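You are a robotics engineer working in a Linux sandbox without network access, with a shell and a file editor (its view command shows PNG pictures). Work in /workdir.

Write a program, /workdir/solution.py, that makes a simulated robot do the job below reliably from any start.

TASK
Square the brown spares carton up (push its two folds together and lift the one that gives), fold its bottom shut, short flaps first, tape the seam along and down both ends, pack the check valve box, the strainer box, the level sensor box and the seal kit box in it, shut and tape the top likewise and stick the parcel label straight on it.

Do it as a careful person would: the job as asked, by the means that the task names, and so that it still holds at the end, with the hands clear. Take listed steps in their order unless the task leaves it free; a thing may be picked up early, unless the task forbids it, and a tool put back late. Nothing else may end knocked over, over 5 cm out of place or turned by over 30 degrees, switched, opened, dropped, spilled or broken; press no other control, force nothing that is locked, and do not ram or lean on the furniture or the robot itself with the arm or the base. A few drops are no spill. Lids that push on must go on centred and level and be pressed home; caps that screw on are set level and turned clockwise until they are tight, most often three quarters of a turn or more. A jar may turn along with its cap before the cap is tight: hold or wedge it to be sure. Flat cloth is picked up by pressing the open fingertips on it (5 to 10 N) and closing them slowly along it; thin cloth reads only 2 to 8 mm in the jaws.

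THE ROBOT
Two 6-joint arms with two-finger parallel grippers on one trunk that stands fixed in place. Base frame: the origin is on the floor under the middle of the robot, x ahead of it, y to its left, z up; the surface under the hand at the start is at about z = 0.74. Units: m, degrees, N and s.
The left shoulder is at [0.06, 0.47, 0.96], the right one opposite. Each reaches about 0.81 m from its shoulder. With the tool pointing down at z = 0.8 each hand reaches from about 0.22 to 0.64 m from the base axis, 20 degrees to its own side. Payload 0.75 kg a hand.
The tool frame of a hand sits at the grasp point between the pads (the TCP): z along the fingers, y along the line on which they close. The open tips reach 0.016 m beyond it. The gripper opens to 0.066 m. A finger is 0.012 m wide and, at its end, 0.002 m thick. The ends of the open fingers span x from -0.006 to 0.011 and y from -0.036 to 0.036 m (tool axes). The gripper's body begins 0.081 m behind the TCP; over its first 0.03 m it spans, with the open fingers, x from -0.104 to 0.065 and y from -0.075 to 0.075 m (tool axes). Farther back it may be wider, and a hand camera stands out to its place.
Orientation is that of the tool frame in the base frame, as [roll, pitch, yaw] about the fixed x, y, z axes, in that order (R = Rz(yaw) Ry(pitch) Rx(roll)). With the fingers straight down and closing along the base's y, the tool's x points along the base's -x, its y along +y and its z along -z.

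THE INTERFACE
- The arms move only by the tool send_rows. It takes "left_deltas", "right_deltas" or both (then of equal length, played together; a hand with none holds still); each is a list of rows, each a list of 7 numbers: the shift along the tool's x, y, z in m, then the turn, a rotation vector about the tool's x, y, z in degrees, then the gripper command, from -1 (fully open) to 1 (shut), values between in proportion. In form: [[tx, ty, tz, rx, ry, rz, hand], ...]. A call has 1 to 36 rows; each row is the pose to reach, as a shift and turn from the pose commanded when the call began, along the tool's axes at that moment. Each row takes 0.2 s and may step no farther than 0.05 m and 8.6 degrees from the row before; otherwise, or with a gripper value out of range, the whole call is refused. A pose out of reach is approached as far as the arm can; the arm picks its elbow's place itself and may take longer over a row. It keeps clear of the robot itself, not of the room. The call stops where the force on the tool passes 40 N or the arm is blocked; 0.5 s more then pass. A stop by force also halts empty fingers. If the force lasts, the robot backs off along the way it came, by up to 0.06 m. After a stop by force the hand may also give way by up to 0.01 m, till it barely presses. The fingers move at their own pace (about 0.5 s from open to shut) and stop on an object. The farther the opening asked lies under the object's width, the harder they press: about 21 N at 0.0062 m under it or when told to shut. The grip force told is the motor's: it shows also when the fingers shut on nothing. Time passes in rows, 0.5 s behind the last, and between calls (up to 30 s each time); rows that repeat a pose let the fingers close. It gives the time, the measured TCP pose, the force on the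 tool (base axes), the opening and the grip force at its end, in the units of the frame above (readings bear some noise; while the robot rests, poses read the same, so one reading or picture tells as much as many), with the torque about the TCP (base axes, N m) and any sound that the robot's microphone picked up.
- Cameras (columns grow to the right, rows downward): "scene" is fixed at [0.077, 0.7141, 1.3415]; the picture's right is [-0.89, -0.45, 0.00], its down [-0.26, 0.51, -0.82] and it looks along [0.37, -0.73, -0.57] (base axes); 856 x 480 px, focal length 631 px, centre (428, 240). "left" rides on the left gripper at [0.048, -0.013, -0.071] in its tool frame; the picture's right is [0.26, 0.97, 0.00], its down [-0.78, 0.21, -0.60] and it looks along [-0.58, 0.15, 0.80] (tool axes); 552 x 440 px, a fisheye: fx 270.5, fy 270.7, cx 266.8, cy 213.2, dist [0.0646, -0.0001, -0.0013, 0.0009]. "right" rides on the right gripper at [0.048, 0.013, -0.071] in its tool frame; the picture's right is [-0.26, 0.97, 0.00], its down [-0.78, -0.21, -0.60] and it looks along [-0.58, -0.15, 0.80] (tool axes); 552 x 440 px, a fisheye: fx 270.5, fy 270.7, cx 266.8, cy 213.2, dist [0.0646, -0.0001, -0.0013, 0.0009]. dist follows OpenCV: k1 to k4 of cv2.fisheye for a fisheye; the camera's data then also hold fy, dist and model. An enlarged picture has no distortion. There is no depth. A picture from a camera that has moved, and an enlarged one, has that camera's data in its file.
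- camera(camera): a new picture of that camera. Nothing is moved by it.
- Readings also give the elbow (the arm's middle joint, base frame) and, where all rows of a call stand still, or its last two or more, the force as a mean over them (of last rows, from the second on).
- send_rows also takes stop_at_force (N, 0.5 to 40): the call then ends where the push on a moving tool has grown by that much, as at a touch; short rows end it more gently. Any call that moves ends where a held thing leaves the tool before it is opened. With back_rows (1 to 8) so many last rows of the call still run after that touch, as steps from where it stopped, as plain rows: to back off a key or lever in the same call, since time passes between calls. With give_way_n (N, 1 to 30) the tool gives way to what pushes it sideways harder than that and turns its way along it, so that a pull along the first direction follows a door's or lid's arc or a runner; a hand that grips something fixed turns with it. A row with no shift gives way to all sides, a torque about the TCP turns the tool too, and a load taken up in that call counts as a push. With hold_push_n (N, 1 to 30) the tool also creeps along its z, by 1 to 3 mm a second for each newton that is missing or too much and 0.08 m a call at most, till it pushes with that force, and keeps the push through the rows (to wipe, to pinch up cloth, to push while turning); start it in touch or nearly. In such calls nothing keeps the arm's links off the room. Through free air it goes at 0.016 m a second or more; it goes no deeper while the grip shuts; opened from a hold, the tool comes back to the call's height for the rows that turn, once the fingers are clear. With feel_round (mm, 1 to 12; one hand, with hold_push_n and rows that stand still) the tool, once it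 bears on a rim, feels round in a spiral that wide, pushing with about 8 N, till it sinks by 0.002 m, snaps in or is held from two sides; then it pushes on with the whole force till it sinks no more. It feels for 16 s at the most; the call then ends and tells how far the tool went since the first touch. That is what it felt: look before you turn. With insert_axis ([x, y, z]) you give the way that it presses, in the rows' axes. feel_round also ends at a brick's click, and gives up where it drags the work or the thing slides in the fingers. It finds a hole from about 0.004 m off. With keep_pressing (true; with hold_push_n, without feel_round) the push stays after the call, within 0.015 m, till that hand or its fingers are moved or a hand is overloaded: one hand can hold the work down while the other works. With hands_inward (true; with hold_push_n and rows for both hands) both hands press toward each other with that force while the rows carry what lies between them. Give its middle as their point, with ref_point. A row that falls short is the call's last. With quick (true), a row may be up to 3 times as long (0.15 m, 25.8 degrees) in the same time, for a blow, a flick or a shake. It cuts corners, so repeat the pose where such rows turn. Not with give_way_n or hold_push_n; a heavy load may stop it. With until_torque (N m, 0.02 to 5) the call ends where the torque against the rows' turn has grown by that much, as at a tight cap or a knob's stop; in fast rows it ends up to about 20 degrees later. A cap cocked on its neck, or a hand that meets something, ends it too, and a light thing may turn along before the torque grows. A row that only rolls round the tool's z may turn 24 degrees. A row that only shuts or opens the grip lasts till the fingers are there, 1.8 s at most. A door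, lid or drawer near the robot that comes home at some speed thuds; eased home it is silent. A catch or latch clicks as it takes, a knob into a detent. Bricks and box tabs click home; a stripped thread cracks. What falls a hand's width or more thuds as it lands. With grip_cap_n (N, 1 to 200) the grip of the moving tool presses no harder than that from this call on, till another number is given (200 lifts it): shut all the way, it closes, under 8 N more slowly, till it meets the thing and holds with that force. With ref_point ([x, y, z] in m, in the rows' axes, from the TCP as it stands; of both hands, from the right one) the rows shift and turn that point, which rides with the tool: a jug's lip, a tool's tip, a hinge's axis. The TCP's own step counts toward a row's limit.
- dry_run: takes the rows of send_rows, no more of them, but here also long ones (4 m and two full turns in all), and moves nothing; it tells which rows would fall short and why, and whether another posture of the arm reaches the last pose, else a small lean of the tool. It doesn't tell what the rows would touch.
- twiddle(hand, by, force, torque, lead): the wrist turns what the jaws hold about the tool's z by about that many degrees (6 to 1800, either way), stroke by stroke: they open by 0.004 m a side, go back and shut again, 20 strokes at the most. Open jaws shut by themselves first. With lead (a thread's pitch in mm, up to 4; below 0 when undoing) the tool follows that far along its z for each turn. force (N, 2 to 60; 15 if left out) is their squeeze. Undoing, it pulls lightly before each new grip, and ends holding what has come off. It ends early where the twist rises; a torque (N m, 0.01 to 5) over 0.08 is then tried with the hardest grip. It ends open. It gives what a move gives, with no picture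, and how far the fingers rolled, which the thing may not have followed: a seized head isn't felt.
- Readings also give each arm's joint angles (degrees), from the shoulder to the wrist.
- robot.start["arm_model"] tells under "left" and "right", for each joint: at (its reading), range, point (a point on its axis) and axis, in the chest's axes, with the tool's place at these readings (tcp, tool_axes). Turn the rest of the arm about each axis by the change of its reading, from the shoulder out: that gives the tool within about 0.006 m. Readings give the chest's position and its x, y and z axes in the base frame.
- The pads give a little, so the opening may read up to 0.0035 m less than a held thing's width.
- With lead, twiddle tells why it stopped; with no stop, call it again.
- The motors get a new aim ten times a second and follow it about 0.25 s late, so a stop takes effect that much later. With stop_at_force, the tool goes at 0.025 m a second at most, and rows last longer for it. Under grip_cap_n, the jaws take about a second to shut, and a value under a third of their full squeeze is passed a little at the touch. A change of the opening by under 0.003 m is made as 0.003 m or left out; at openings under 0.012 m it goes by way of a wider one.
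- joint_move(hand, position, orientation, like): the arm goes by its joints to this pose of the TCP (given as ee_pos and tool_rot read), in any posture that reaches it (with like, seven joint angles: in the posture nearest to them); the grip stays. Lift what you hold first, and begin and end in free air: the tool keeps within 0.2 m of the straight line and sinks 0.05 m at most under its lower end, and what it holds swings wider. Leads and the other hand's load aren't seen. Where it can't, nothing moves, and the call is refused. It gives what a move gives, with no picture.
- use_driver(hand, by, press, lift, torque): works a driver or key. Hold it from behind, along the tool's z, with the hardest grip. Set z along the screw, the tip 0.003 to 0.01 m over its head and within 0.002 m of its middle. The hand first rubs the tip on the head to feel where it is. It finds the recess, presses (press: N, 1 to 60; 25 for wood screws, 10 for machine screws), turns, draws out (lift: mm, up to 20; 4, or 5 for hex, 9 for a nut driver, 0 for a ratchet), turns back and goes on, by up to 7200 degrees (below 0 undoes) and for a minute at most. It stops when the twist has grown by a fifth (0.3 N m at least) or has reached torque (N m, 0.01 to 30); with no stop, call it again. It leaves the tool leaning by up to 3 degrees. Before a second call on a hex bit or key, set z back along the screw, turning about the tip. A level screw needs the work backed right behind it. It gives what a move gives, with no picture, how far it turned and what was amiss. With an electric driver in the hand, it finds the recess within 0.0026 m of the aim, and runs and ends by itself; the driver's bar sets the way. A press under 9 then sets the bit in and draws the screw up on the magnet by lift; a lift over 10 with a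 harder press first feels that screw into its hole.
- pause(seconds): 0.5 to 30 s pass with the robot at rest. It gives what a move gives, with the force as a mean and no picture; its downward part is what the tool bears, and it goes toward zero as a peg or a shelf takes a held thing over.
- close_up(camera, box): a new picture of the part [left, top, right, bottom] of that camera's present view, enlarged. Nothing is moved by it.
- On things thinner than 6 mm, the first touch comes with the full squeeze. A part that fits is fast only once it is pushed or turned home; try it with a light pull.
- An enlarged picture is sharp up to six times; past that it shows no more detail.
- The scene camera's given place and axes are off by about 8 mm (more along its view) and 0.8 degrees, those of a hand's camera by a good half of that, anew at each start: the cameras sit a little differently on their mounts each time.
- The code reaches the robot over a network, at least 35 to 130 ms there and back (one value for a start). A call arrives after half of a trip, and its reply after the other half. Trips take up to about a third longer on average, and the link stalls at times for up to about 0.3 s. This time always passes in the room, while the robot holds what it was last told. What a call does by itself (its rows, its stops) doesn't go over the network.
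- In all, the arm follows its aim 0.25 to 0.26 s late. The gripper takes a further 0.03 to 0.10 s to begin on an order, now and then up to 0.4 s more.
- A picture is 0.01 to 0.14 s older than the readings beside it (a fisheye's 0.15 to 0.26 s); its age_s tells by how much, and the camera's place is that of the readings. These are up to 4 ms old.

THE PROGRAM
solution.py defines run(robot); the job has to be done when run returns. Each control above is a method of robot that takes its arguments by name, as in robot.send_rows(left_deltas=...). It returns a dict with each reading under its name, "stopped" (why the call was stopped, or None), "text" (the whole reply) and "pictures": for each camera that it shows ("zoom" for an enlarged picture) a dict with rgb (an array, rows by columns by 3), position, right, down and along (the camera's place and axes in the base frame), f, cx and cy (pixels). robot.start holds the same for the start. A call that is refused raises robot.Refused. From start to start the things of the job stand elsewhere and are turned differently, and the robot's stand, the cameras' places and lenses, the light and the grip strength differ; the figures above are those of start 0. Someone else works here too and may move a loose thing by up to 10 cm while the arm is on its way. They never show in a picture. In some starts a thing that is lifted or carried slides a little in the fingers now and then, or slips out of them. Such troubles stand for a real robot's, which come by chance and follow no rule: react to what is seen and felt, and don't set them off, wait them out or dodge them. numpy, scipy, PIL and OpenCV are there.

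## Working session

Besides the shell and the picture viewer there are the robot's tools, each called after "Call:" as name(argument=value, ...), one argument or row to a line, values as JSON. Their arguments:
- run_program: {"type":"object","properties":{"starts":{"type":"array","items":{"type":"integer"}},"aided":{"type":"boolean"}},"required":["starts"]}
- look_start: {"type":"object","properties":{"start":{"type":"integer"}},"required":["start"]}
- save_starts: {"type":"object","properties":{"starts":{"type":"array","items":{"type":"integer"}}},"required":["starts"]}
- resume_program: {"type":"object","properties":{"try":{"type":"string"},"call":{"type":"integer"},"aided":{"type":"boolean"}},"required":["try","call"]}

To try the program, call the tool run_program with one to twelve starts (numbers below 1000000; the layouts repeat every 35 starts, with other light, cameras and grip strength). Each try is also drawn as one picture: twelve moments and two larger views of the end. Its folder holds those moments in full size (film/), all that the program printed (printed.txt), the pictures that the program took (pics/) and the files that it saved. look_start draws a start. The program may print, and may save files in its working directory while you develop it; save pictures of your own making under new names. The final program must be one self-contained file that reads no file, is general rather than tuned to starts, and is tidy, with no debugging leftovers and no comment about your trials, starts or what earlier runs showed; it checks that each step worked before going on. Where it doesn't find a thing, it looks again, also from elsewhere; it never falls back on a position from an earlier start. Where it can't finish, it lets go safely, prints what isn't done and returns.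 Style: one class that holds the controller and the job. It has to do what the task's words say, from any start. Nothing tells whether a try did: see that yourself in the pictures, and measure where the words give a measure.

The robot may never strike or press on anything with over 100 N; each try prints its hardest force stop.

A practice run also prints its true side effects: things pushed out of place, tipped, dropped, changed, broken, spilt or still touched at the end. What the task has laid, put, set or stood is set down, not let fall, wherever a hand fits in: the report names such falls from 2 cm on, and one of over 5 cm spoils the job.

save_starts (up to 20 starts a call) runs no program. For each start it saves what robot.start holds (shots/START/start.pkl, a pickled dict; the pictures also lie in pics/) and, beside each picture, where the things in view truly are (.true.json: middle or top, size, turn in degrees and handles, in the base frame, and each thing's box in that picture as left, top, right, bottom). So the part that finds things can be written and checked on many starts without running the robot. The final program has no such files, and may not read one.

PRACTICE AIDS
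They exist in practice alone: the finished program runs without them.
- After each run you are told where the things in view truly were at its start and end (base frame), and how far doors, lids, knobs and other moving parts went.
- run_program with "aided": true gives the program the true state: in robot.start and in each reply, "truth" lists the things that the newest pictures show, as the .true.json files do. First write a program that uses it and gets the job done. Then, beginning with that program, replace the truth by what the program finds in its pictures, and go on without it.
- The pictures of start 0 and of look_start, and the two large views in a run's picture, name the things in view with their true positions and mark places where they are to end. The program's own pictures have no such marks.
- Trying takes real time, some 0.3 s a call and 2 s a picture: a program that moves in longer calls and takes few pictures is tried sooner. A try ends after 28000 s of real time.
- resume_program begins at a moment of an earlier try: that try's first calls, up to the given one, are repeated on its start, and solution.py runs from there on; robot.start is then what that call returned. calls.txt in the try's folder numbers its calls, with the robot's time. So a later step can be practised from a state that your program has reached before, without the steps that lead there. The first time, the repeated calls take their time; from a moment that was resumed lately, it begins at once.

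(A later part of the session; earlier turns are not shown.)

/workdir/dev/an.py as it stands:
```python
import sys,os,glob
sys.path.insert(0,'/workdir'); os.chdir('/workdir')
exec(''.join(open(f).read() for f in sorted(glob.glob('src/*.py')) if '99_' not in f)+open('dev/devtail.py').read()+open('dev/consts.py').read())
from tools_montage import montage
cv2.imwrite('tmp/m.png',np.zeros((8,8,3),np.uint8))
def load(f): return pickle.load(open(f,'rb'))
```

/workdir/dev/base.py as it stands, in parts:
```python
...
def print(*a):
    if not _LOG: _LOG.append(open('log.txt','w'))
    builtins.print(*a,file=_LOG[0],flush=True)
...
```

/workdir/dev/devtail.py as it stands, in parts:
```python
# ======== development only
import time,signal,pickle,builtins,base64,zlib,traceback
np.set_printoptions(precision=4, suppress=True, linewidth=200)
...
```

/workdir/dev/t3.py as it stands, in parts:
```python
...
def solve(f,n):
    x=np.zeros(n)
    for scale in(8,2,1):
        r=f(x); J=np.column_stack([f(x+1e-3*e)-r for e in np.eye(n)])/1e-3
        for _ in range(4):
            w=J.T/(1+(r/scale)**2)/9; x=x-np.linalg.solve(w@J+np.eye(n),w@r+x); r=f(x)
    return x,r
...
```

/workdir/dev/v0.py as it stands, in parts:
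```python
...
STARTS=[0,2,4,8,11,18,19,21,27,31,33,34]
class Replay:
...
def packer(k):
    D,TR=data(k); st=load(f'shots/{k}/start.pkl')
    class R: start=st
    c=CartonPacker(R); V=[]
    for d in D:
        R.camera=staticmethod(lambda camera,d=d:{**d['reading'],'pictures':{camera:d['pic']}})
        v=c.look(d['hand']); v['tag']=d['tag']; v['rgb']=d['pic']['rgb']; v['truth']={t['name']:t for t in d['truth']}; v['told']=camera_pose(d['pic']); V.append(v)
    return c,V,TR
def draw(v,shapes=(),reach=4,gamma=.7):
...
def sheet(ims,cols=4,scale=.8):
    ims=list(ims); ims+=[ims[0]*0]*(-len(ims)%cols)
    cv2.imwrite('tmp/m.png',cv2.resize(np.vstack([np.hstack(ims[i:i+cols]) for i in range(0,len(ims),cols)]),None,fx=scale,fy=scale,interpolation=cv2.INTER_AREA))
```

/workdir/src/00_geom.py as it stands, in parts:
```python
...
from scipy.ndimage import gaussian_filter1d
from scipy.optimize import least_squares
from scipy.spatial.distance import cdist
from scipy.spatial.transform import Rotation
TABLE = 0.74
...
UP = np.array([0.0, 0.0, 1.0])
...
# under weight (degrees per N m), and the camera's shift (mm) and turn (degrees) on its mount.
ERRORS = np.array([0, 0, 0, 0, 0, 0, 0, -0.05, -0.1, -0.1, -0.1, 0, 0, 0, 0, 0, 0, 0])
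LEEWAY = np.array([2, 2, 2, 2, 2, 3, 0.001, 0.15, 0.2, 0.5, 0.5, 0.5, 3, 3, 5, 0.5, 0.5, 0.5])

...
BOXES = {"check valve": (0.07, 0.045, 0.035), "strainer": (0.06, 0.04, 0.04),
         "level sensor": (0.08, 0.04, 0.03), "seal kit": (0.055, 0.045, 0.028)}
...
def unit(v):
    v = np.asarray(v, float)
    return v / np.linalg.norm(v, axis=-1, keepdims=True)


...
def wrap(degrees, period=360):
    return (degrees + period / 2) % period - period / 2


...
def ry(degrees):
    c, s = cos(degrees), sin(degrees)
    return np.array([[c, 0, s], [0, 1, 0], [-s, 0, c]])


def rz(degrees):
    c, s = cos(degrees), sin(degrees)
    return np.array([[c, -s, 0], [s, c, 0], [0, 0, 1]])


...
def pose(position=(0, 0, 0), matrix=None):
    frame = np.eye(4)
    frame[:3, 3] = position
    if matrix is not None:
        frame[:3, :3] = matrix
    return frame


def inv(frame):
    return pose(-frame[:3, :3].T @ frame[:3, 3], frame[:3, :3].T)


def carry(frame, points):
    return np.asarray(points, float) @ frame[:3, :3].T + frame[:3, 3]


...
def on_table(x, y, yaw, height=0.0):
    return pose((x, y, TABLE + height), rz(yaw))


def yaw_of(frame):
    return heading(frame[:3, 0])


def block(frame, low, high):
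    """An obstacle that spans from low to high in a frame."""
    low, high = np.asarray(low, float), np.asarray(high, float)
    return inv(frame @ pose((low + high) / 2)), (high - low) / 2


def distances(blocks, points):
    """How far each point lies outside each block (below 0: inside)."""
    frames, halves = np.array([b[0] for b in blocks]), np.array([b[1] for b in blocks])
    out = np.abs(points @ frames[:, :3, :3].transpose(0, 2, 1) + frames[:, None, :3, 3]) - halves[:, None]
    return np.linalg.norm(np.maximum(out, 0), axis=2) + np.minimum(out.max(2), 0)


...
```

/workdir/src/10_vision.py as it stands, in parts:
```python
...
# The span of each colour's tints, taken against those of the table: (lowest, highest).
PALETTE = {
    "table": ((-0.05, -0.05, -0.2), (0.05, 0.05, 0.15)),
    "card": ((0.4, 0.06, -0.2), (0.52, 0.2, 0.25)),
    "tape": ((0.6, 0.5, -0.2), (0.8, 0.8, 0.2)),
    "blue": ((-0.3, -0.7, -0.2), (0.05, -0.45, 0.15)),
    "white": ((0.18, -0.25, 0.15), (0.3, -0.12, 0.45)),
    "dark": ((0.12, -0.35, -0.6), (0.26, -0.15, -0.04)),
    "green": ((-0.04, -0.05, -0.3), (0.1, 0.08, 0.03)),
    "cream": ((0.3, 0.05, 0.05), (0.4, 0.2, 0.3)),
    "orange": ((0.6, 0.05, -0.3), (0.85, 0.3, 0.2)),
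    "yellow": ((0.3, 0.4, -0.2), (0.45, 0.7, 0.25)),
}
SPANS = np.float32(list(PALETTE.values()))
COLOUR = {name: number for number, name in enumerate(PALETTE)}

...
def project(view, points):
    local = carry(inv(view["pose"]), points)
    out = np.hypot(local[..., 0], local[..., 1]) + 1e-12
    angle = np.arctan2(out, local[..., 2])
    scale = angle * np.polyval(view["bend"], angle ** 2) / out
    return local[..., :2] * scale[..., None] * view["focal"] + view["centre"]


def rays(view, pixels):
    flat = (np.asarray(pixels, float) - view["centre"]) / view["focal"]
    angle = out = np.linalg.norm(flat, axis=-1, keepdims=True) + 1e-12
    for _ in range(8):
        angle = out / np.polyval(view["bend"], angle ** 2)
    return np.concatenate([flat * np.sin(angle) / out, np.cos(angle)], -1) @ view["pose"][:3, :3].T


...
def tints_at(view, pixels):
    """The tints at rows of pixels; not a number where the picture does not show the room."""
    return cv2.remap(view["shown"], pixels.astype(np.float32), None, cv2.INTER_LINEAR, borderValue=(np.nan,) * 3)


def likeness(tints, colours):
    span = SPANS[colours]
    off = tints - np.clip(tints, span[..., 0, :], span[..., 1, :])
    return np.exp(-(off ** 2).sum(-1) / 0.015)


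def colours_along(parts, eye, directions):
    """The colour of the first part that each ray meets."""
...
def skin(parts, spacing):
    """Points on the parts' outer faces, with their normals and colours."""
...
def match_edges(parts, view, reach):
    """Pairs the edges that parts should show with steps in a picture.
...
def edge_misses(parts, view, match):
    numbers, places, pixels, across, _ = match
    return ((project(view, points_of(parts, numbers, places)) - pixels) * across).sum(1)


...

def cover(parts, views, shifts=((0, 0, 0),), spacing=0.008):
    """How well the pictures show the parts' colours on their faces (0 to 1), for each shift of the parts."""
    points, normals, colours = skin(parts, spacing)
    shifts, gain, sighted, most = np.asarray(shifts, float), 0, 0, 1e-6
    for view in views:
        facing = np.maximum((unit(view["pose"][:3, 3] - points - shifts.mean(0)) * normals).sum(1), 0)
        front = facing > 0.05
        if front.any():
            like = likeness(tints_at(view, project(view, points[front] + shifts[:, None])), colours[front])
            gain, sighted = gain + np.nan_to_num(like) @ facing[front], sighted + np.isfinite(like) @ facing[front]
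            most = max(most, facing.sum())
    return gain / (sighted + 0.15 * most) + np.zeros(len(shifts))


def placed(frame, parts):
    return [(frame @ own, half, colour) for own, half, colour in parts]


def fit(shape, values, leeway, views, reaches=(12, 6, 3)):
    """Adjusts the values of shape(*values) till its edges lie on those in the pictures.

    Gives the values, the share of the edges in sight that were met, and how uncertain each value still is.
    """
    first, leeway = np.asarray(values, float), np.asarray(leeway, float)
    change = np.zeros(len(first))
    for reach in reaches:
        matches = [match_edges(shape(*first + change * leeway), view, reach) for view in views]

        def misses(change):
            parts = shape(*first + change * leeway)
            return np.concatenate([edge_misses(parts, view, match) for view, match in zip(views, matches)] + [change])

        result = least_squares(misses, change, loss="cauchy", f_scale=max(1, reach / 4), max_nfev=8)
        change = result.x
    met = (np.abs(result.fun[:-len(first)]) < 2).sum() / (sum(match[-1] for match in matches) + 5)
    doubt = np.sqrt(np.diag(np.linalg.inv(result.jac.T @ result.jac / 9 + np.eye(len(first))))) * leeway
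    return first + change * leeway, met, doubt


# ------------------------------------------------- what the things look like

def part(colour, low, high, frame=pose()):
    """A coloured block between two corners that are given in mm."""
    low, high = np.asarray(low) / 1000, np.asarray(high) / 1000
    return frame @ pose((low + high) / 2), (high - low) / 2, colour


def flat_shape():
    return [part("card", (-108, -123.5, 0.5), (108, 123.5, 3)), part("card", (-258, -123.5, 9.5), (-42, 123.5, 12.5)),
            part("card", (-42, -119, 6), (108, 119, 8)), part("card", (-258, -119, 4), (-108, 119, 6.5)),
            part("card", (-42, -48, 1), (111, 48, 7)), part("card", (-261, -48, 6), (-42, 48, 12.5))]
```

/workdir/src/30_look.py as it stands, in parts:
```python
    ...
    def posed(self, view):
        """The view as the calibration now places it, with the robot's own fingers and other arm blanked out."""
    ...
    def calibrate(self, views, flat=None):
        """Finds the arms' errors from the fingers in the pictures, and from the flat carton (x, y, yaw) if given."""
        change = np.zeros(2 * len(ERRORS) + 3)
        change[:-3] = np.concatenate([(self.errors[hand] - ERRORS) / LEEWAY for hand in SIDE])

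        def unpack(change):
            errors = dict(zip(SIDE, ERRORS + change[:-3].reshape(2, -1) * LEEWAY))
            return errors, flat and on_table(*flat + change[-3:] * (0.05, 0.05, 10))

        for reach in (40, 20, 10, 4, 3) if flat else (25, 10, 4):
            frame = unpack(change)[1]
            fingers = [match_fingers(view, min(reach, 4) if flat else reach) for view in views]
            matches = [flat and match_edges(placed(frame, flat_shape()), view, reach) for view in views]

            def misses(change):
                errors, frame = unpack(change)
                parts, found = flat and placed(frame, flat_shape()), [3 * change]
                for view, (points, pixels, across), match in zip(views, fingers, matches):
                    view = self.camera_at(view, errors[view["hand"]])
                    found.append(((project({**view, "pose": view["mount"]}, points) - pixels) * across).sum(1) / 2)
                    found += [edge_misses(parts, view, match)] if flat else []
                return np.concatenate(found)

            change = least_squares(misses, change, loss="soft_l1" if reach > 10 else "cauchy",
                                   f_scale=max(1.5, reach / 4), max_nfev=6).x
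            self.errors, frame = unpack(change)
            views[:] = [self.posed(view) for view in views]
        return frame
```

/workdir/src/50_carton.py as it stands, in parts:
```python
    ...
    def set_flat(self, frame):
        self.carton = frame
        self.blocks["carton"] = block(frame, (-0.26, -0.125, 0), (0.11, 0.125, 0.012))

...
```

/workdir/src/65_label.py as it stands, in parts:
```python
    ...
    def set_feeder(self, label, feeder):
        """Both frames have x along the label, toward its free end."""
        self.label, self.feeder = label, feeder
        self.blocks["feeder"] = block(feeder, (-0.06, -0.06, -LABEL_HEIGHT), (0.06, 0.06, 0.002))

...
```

```bash
cd /workdir && python3 - <<'E'
s=open('src/00_geom.py').read()
s=s.replace("from scipy.optimize import least_squares\n","")
s=s.replace("ERRORS = np.array([0, 0, 0, 0, 0, 0, 0, -0.05, -0.1, -0.1, -0.1, 0, 0, 0, 0, 0, 0, 0])","ERRORS = np.array([0, 0, 0, 0, 0, 0, 0, 0.03, 0, 0.1, 0.2, 0, 0, 0, 0, 0, 0, 0])")
s=s.replace("LEEWAY = np.array([2, 2, 2, 2, 2, 3, 0.001, 0.15, 0.2, 0.5, 0.5, 0.5, 3, 3, 5, 0.5, 0.5, 0.5])","LEEWAY = np.array([1.2, 0.8, 0.8, 2.5, 2, 2.5, 0.01, 0.08, 0.1, 0.3, 0.4, 0.1, 3, 3, 5, 0.5, 0.5, 0.5])")
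open('src/00_geom.py','w').write(s)
s=open('src/10_vision.py').read()
a=s.index('def fit('); b=s.index('# ------------------------------------------------- what the things')
s=s[:a]+'''def solve(misses, change, scale):
    """Makes the misses (pixels) small, heeding those far beyond the scale little, with as small a change as will do.

    Gives the change, the misses that remain and how uncertain each part of the change still is.
    """
    miss, prior = misses(change), 6 * np.eye(len(change))
    slope = np.column_stack([misses(change + 1e-3 * step) - miss for step in np.eye(len(change))]) / 1e-3
    for wider in (4, 2, 1, 1):
        weighted = slope.T / (1 + (miss / (scale * wider)) ** 2)
        change = change - np.linalg.solve(weighted @ slope + prior, weighted @ miss + prior @ change)
        miss = misses(change)
    return change, miss, np.sqrt(np.diag(np.linalg.inv(weighted @ slope + prior) @ prior))


def fit(shape, values, leeway, views, reaches=(12, 6, 3)):
    """Adjusts the values of shape(*values) till its edges lie on those in the pictures.

    Gives the values, the share of the edges in sight that were met, and how uncertain each value still is.
    """
    first, leeway = np.asarray(values, float), np.asarray(leeway, float)
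    change = np.zeros(len(first))

    def misses(change):
        parts = shape(*first + change * leeway)
        return np.concatenate([edge_misses(parts, view, match) for view, match in zip(views, matches)])

    for reach in reaches:
        matches = [match_edges(shape(*first + change * leeway), view, reach) for view in views]
        change, miss, doubt = solve(misses, change, max(1, reach / 5))
    return first + change * leeway, (np.abs(miss) < 2).sum() / (sum(match[-1] for match in matches) + 5), doubt * leeway


'''+s[b:]
open('src/10_vision.py','w').write(s)
s=open('src/30_look.py').read()
s=s.replace("flat_shape()), [3 * change]","flat_shape()), []")
a=s.index("            change = least_squares("); b=s.index("            self.errors, frame")
s=s[:a]+"            change = solve(misses, change, max(1, reach / 5))[0]\n"+s[b:]
open('src/30_look.py','w').write(s)
E
sed -i 's/^import time,signal,pickle/from scipy.optimize import least_squares\n&/' dev/devtail.py
cat > dev/t1.py <<'E'
exec(open('/workdir/dev/v0.py').read())
for k in map(int,sys.argv[1:]):
    t0=time.time(); c,V,TR=packer(k); t=[v['truth']['brown spares carton'] for v in V if 'brown spares carton' in v['truth']][0]
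    W=[v for v in V if v['tag'] in('survey','cal')]
    if k in(2,27,31): W=W[:13]
    c.calibrate(W); t1=time.time()
    F=c.calibrate(W,(t['centre'][0]+.015,t['centre'][1]-.015,t['yaw']+184)); T=on_table(*t['centre'][:2],t['yaw']+180); d=inv(T)@F
    print(k,'err',(d[:2,3]*1000).round(1),yaw_of(d).round(1),'t',round(t1-t0,1),round(time.time()-t1,1),c.errors['left'][:6].round(1),c.errors['right'][:6].round(1))
    pickle.dump((c.errors,F),open(f'tmp/err_{k}.pkl','wb'))
E
cat >> dev/v0.py <<'E'
def calibrated(k):
    c,V,TR=packer(k); c.errors,F=load(f'tmp/err_{k}.pkl'); T={}
    for v in V[::-1]: T.update(v['truth'])
    return c,[c.posed(v) for v in V],T,F
E
export OMP_NUM_THREADS=1; (timeout 550 python3 dev/t1.py 0 2 4 8 11 18 > tmp/a.txt & timeout 550 python3 dev/t1.py 19 21 27 31 33 34 > tmp/b.txt; wait; cat tmp/a.txt tmp/b.txt | cut -c1-200)
cat > dev/t2.py <<'E'
exec(open('/workdir/dev/v0.py').read())
rows=[]
for k in (4,21,34):
    c,V,T,F=calibrated(k); row=[]
    for n in list(BOXES)+['label','gun']:
        v=[v for v in V if v['tag']==n]
        t=T[{'label':'parcel label','gun':'blue tape gun'}.get(n,n+' box')]; z={'label':0,'gun':.024}.get(n) if n not in BOXES else BOXES[n][2]/2
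        sc={'label':.0006,'gun':.0008}.get(n,.0004); w=420 if n=='gun' else 260
        g=np.stack(np.meshgrid(np.arange(w)-w/2+.5,130-np.arange(260)-.5,[0]),-1)[:,:,0]*sc+(0,0,z)
        im=cv2.remap(v[0]['rgb'],project(v[0],carry(pose(t['centre'],rz(t['yaw'])),g)).astype(np.float32),None,cv2.INTER_CUBIC)[...,::-1] if v else np.zeros((260,w,3),np.uint8)
        im=((im/255.)**.7*255).astype(np.uint8).copy()
        for i in range(-20,21):
            for j in range(-20,21): cv2.circle(im,(int(w/2+i*.01/sc),int(130+j*.01/sc)),1 if i and j else 2,(0,0,255),-1) if n!='gun' or (i%2==0 and j%2==0) else 0
        row.append(im)
    rows.append(np.hstack(row))
cv2.imwrite('tmp/m.png',np.vstack(rows))
E
timeout 200 python3 dev/t2.py
```

```text
0 err [-2.6 -2.2] -0.2 t 1.0 2.2 [ 0.4  0.1  0.3  0.  -2.2 -3.3] [-0.8 -0.2  0.2  1.4 -0.2 -1. ]
2 err [1.3 7.5] 0.3 t 0.8 1.6 [-0.5 -0.3  0.6  2.   1.  -2.1] [ 0.7 -0.   0.1 -2.2  0.8 -1.4]
4 err [-5.5  3. ] -0.3 t 0.8 2.3 [ 1.5 -0.2  0.6 -2.  -2.8 -0.6] [ 0.2 -0.  -0.2 -1.8  1.7 -0.6]
8 err [-1.   2.2] 0.0 t 0.8 2.4 [ 0.5  0.2 -0.2 -0.4  0.1 -1.3] [-0.6 -0.6  0.3  1.6  1.1 -0.4]
11 err [-4.3  3.9] -0.3 t 0.8 2.4 [ 0.8 -0.  -0.5  0.7 -0.5  1.2] [ 0.6  0.1  0.2 -3.2  1.2 -0.7]
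18 err [-0.1  2.4] 0.2 t 0.8 2.3 [-0.8 -0.5 -0.1  2.2  1.8 -0.6] [-0.  -0.4 -0.2  0.6  1.1 -0.7]
19 err [-0.6  0.8] -0.2 t 1.0 2.3 [ 0.3 -0.4  0.5 -0.1 -1.8  0.6] [-0.3 -0.7  0.7  0.9 -0.9 -2.9]
21 err [1.4 4.8] -0.2 t 1.0 2.4 [ 0.5 -0.2  0.4 -1.2  0.2  0.1] [ 0.1 -0.3 -0.1  0.9  0.7 -0. ]
27 err [4.9 4.8] 0.2 t 0.7 1.6 [ 0.   0.2  0.2 -1.6  1.3 -2.1] [ 0.7 -0.   0.   1.1 -0.8 -1.8]
31 err [-1.7  4.2] -0.1 t 0.6 1.6 [ 0.8 -0.1  0.1 -1.2 -0.4  3.3] [ 0.   0.2 -0.4 -0.4  0.  -1.3]
33 err [-0.9  2.3] 0.3 t 0.8 2.4 [ 0.4  0.1 -0.2 -0.5  0.2  0.2] [ 2.5 -0.5  0.8 -6.  -0.6 -1.6]
34 err [2.8 6.6] -0.2 t 0.9 2.2 [ 2.1  0.4  0.7 -6.3 -0.5 -2.7] [ 0.3 -0.4 -0.   1.2  0.1 -0.2]
```

View /workdir/tmp/m.png

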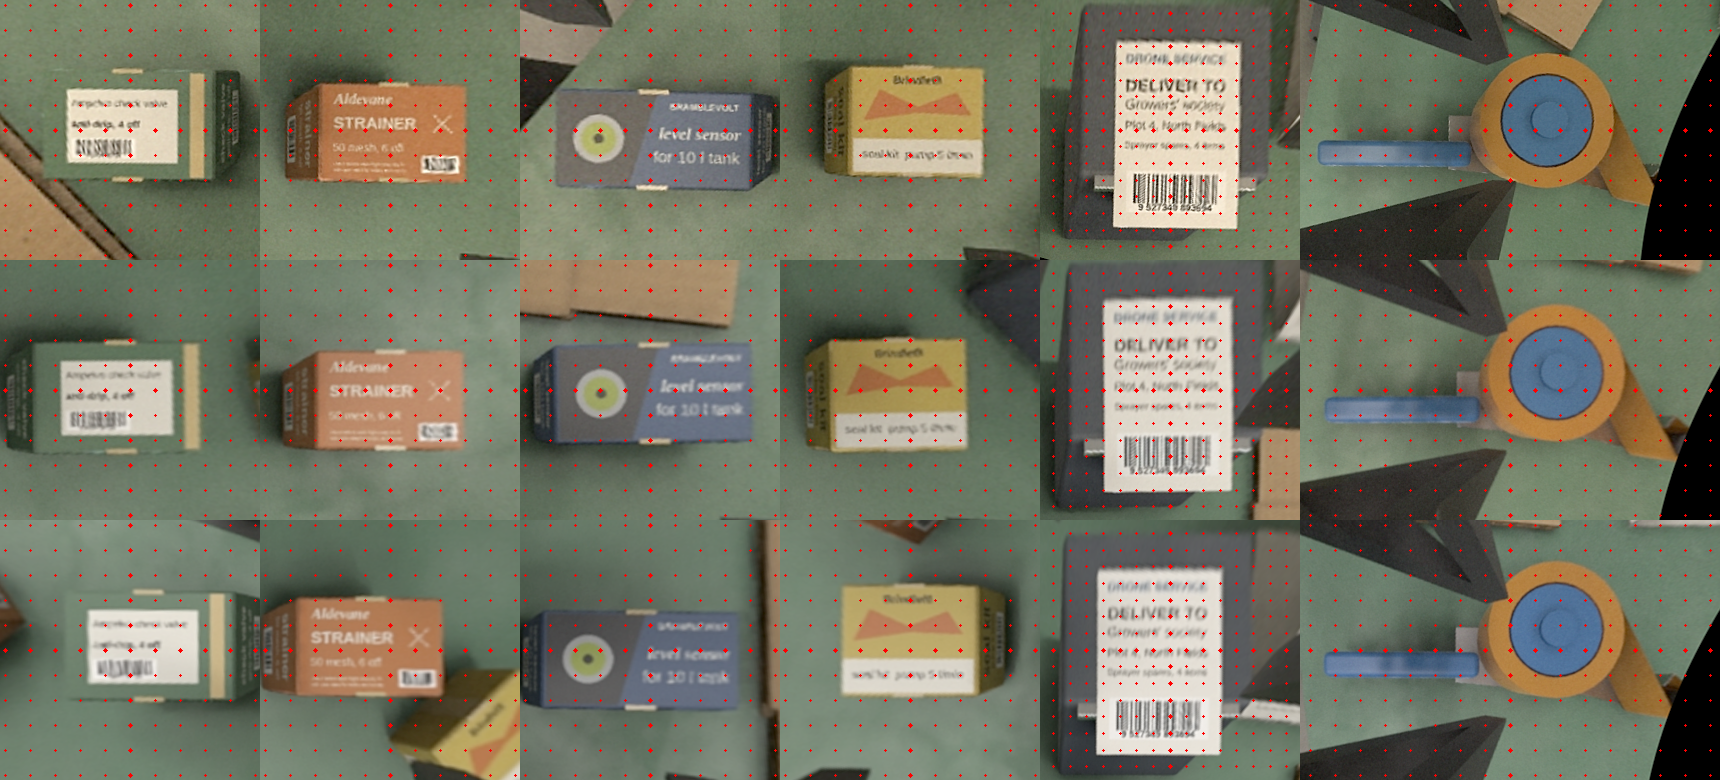

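```bash
cd /workdir && cat >> src/10_vision.py <<'E'
def box_shape(name):
    half = np.array(BOXES[name]) * 500
    x, y, z = half
    body, *prints = {"check valve": ["green", ("white", -24, -14.5, 20, 14.5), ("cream", 25, -y, 31, y)],
                     "strainer": ["orange"],
                     "level sensor": ["navy", ("dark", -x, -y, -5, y)],
                     "seal kit": ["yellow", ("white", -26, -20.5, 26, -7), ("orange", -17, 2, 17, 9)]}[name]
    return [part(body, (-x, -y, 0), (x, y, 2 * z))] + [
        part(colour, (a, b, 2 * z), (c, d, 2 * z + 0.1)) for colour, a, b, c, d in prints]


def disc(colour, radius, low, high, frame):
    return [part(colour, (-radius, -radius * 0.2, low), (radius, radius * 0.2, high), frame @ pose(matrix=rz(angle)))
            for angle in np.arange(0, 180, 22.5)]


def gun_shape():
    hub = pose((0.037, 0.0095, 0))
    return [part("blue", (-153, -26.5, -16), (-34, -7.5, 16)), *disc("tape", 52.5, -24, 24, hub),
            *disc("blue", 37, 24, 24.5, hub)]


def label_shape():
    return [part("white", (-57, -38, 0), (57, 38, 0.2))]


def feeder_shape():
    """In the frame of the label on it."""
    return label_shape() + [part("dark", (-85, -60, -75), (33, 60, -0.5))]


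def leaflet_shape():
    return [part("white", (0, -210, -1), (297, 210, 0), pose(matrix=ry(-63)))]


E
sed -i 's/^    "green": .*/&\n    "navy": ((0, -0.5, -0.3), (0.15, -0.3, 0.15)),/' src/10_vision.py
cat > dev/t2.py <<'E'
exec(open('/workdir/dev/v0.py').read())
from collections import defaultdict
P=defaultdict(list)
for k in STARTS:
    c,V,T,F=calibrated(k); t=T['brown spares carton']; G=F@inv(on_table(*t['centre'][:2],t['yaw']+180))
    W=[v for v in V if v['tag']!='cal' and (k not in(0,2,18,19,27,31) or v['hand']=='left' or v['tag']=='survey') and (k not in(2,27,31) or v['tag']=='survey')]
    things={'flat':placed(F,flat_shape())}
    for n in BOXES: t=T[n+' box']; things[n]=placed(G@on_table(*t['centre'][:2],t['yaw']),box_shape(n))
    t=T['blue tape gun']; things['gun']=placed(G@pose(t['centre'],rz(t['yaw'])),gun_shape())
    t=T['parcel label']; things['feeder']=placed(G@pose(t['centre'],rz(t['yaw']-90)),feeder_shape())
    ALL=sum(things.values(),[])
    for v in W:
        eye=v['pose'][:3,3]
        for n,parts in things.items():
            p,nr,col=skin(parts,.005); ok=(unit(eye-p)*nr).sum(1)>.35; p,nr,col=p[ok],nr[ok],col[ok]
            if not len(p): continue
            u=project(v,p); ok=np.ones(len(p),bool)
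            for d in((0,0),(4,0),(-4,0),(0,4),(0,-4)): ok&=colours_along(ALL,eye,rays(v,u+d))==col
            f=tints_at(v,u[None])[0]; ok&=np.isfinite(f[:,0])
            for cc in set(col):
                for top in(0,1):
                    m=ok&(col==cc)&((nr[:,2]>.5)==top)
                    if m.sum()>4: P[n,list(PALETTE)[cc],top].append(np.percentile(f[m],(30,50,70),axis=0))
        g=np.array([(x,y,TABLE) for x in np.arange(.36,.6,.02) for y in np.arange(-.6,.35,.02)]); u=project(v,g); m=colours_along(ALL,eye,rays(v,u))==0; f=tints_at(v,u[None])[0][m]; f=f[np.isfinite(f[:,0])]
        if len(f)>10: P['table','',1].append(np.percentile(f,(30,50,70),axis=0))
        P['finger','',1].append(np.percentile(np.vstack([v['tints'][200:230,370:390].reshape(-1,3) if v['hand']=='right' else v['tints'][200:230,130:150].reshape(-1,3)]),(30,50,70),axis=0)) if v['opening']>.06 else 0
for key in sorted(P):
    a=np.array(P[key]); print(key,len(a),np.percentile(a[:,0],10,axis=0).round(2),np.median(a[:,1],0).round(2),np.percentile(a[:,2],90,axis=0).round(2))
E
timeout 400 python3 dev/t2.py
```

```text
('check valve', 'cream', 1) 3 [0.36 0.12 0.14] [0.36 0.15 0.17] [0.37 0.16 0.22]
('check valve', 'green', 0) 33 [-0.04 -0.12 -0.31] [ 0.02  0.01 -0.11] [0.23 0.11 0.02]
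('check valve', 'green', 1) 26 [-0.02 -0.03 -0.06] [0.03 0.02 0.  ] [0.13 0.06 0.11]
('check valve', 'white', 1) 36 [ 0.24 -0.19  0.16] [ 0.25 -0.16  0.26] [ 0.26 -0.14  0.31]
('feeder', 'dark', 0) 68 [ 0.08 -0.3  -0.31] [ 0.16 -0.26 -0.2 ] [ 0.19 -0.08 -0.12]
('feeder', 'dark', 1) 65 [ 0.18 -0.27 -0.14] [ 0.19 -0.25 -0.05] [ 0.22 -0.21 -0.01]
('feeder', 'white', 1) 62 [ 0.23 -0.22  0.16] [ 0.25 -0.19  0.28] [ 0.26 -0.16  0.32]
('finger', '', 1) 82 [ 0.03 -0.2  -0.51] [ 0.23 -0.14 -0.28] [0.29 0.02 0.13]
('flat', 'card', 0) 80 [ 0.42  0.09 -0.17] [0.45 0.12 0.08] [0.48 0.2  0.15]
('flat', 'card', 1) 98 [0.43 0.1  0.02] [0.45 0.12 0.12] [0.46 0.14 0.15]
('gun', 'blue', 0) 38 [-0.31 -0.59 -0.24] [-0.23 -0.54 -0.16] [-0.07 -0.48 -0.05]
('gun', 'blue', 1) 30 [-0.24 -0.62 -0.04] [-0.22 -0.6  -0.  ] [-0.11 -0.55  0.03]
('gun', 'tape', 0) 33 [ 0.53  0.43 -0.2 ] [ 0.61  0.57 -0.14] [ 0.65  0.68 -0.06]
('gun', 'tape', 1) 30 [ 0.62  0.49 -0.03] [0.65 0.6  0.01] [0.67 0.65 0.04]
('level sensor', 'dark', 1) 58 [ 0.19 -0.24 -0.12] [ 0.22 -0.2  -0.  ] [0.24 0.05 0.14]
('level sensor', 'navy', 0) 36 [ 0.01 -0.49 -0.37] [ 0.08 -0.36 -0.18] [ 0.18 -0.16 -0.05]
('level sensor', 'navy', 1) 60 [ 0.03 -0.52 -0.08] [ 0.09 -0.44  0.03] [ 0.15 -0.35  0.1 ]
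('seal kit', 'orange', 1) 14 [ 0.44  0.17 -0.01] [0.69 0.32 0.09] [0.79 0.51 0.12]
('seal kit', 'white', 1) 41 [ 0.25 -0.17  0.16] [ 0.26 -0.15  0.22] [ 0.27 -0.13  0.28]
('seal kit', 'yellow', 0) 41 [ 0.26  0.12 -0.26] [ 0.36  0.48 -0.13] [0.42 0.59 0.05]
('seal kit', 'yellow', 1) 52 [0.37 0.33 0.03] [0.38 0.47 0.11] [0.42 0.53 0.16]
('strainer', 'orange', 0) 29 [ 0.45  0.09 -0.26] [ 0.65  0.21 -0.11] [0.7  0.35 0.  ]
('strainer', 'orange', 1) 46 [0.51 0.04 0.01] [0.66 0.19 0.08] [0.73 0.28 0.15]
('table', '', 1) 103 [-0.02 -0.05 -0.07] [ 0.01 -0.    0.  ] [0.08 0.02 0.08]
```

```bash
cd /workdir && python3 - <<'E'
s=open('src/10_vision.py').read()
a=s.index('PALETTE = {'); b=s.index('SPANS =')
s=s[:a]+'''PALETTE = {
    "table": ((-0.03, -0.05, -0.2), (0.08, 0.04, 0.12)),
    "card": ((0.42, 0.08, -0.25), (0.49, 0.17, 0.2)),
    "tape": ((0.55, 0.45, -0.25), (0.68, 0.68, 0.12)),
    "blue": ((-0.3, -0.64, -0.25), (-0.1, -0.48, 0.08)),
    "white": ((0.22, -0.22, 0.14), (0.28, -0.12, 0.4)),
    "dark": ((0.13, -0.3, -0.55), (0.27, -0.12, 0.03)),
    "green": ((-0.03, -0.04, -0.3), (0.08, 0.08, 0.08)),
    "navy": ((0.02, -0.5, -0.35), (0.14, -0.33, 0.1)),
    "cream": ((0.32, 0.08, 0.1), (0.38, 0.18, 0.26)),
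    "orange": ((0.58, 0.12, -0.26), (0.78, 0.34, 0.15)),
    "yellow": ((0.33, 0.4, -0.26), (0.42, 0.58, 0.18)),
}
'''+s[b:]
s=s.replace("/ 0.015)","/ 0.01)")
a=s.index('def cover('); b=s.index('def solve(')
s=s[:a]+'''def placed(frame, parts):
    return [(frame @ own, half, colour) for own, half, colour in parts]


def cover(faces, frame, views, shifts=((0, 0, 0),)):
    """How well the pictures show a thing's colours on its faces (0 to 1), for each shift of its frame."""
    points, normals, colours = faces
    points, normals = carry(frame, points) + np.asarray(shifts)[:, None], normals @ frame[:3, :3].T
    gain, sighted, most = 0, 0, 1e-6
    for view in views:
        facing = np.maximum((unit(view["pose"][:3, 3] - points) * normals).sum(2), 0)
        like = likeness(tints_at(view, project(view, points)), colours)
        gain, sighted = gain + np.nansum(like * facing, 1), sighted + (np.isfinite(like) * facing).sum(1)
        most = np.maximum(most, facing.sum(1))
    return gain / (sighted + 0.15 * most)


def search(parts, height, views, area, yaws, step):
    """The likeliest places (x, y, yaw) of a thing; area holds the points of the table to try."""
    tops = area + UP * (TABLE + height + max(frame[2, 3] + half[2] for frame, half, _ in parts))
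    area = area[np.any([likeness(tints_at(view, project(view, tops[None]))[0], 0) < 0.5 for view in views], 0)]
    if not len(area):
        return []
    faces = skin(parts, step * 1.3)
    scores = np.array([cover(faces, on_table(0, 0, yaw, height), views, area) for yaw in yaws])
    found = []
    for _ in range(3):
        turned, at = np.unravel_index(scores.argmax(), scores.shape)
        found.append((*area[at, :2], yaws[turned]))
        scores[np.ix_(np.abs(wrap(yaws - yaws[turned])) < 40, np.linalg.norm(area - area[at], axis=1) < 3 * step)] = 0
    return found


def grid(low, high, step):
    return np.array([(x, y, 0) for x in np.arange(low[0], high[0], step) for y in np.arange(low[1], high[1], step)])


'''+s[b:]
s=s.replace('''    return [part(body, (-x, -y, 0), (x, y, 2 * z))] + [
        part(colour, (a, b, 2 * z), (c, d, 2 * z + 0.1)) for colour, a, b, c, d in prints]''','''    return [part(body, -half, half)] + [part(colour, (a, b, z), (c, d, z + 0.2)) for colour, a, b, c, d in prints]''')
open('src/10_vision.py','w').write(s)
E
cat > dev/t2.py <<'E'
exec(open('/workdir/dev/v0.py').read())
ALL=np.arange(0,360,15.)
for k in map(int,sys.argv[1:]):
    c,V,T,F=calibrated(k); t=T['brown spares carton']; G=F@inv(on_table(*t['centre'][:2],t['yaw']+180)); W=V[:4]; o=f'{k}'; shapes=[]
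    jobs=[('flat',flat_shape(),0,((.2,-.35),(.62,.1)),np.arange(45,136,7.5),.025,'brown spares carton',180),('feeder',feeder_shape(),.075,((.3,-.1),(.8,.5)),ALL,.018,'parcel label',-90),
      ('gun',gun_shape(),.029,((.25,-.8),(.75,-.2)),ALL,.014,'blue tape gun',0),('leaflet',leaflet_shape(),0,((.55,-.6),(.9,.2)),np.arange(-15,16,7.5),.025,'carton leaflet',90)]
    jobs+=[(n,box_shape(n),BOXES[n][2]/2,((.2,-.2),(.72,.52)),ALL,.009,n+' box',0) for n in BOXES]
    for n,parts,h,area,yaws,step,tn,dy in jobs:
        t0=time.time(); R=[]; A=grid(*area,step); t=T[tn]
        if n in BOXES: A=A[distances(list(c.blocks[b] for b in('carton','feeder','leaflet')),A+UP*(TABLE+.005)).min(0)>.008]
        for g in search(parts,h,W,A,yaws,step):
            x,met,d=fit(lambda *x:placed(on_table(*x,h),parts),g,(step,step,8),W,(12,6,3) if step>.01 else (6,3)); cv=cover(skin(parts,step/2),on_table(*x,h),W)[0]; R.append((met*cv,met,cv,x))
        R.sort(key=lambda r:-r[0]); _,met,cv,x=R[0]; X=on_table(*x,h); Tr=G@on_table(*t['centre'][:2],t['yaw']+dy,h)@pose((-.0965*(n=='leaflet'),0,0)); e=inv(Tr)@X
        alt=max([r[0] for r in R if np.hypot(*(r[3]-x)[:2])>.015 or abs(wrap(r[3][2]-x[2]))>15]+[0])
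        o+=f" |{n[:4]} {e[0,3]*1000:.0f},{e[1,3]*1000:.0f},{yaw_of(e):.0f} {met*100:.0f}/{cv*100:.0f}/{alt*100:.0f} {time.time()-t0:.0f}s"; shapes.append(placed(X,parts))
        if n=='flat': c.set_flat(X)
        if n=='feeder': c.set_feeder(X,X@pose((-.026,0,0)))
        if n=='leaflet': c.blocks['leaflet']=block(X,(0,-.21,0),(.4,.21,.2))
    print(o,flush=True)
sheet([draw(v,shapes) for v in W],2,1.5)
E
export OMP_NUM_THREADS=1; (timeout 550 python3 dev/t2.py 0 2 4 8 11 18 > tmp/a.txt 2>&1 & timeout 550 python3 dev/t2.py 19 21 27 31 33 34 > tmp/b.txt 2>&1; wait; cat tmp/a.txt tmp/b.txt | cut -c1-300)
```

```text
0 |flat 0,0,-0 97/92/35 1s |feed 0,2,-1 79/65/23 0s |gun -1,2,0 86/79/49 1s |leaf 276,-254,13 9/76/6 0s |chec -1,-0,1 54/73/14 1s |stra 1,-1,179 83/68/57 1s |leve -2,0,-1 80/76/19 1s |seal -1,1,1 68/60/11 0s
Traceback (most recent call last):
  File "/workdir/dev/t2.py", line 9, in <module>
    t0=time.time(); R=[]; A=grid(*area,step); t=T[tn]
                                                ~^^^^
KeyError: 'carton leaflet'
Traceback (most recent call last):
  File "/workdir/dev/t2.py", line 9, in <module>
    t0=time.time(); R=[]; A=grid(*area,step); t=T[tn]
                                                ~^^^^
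KeyError: 'carton leaflet'
```

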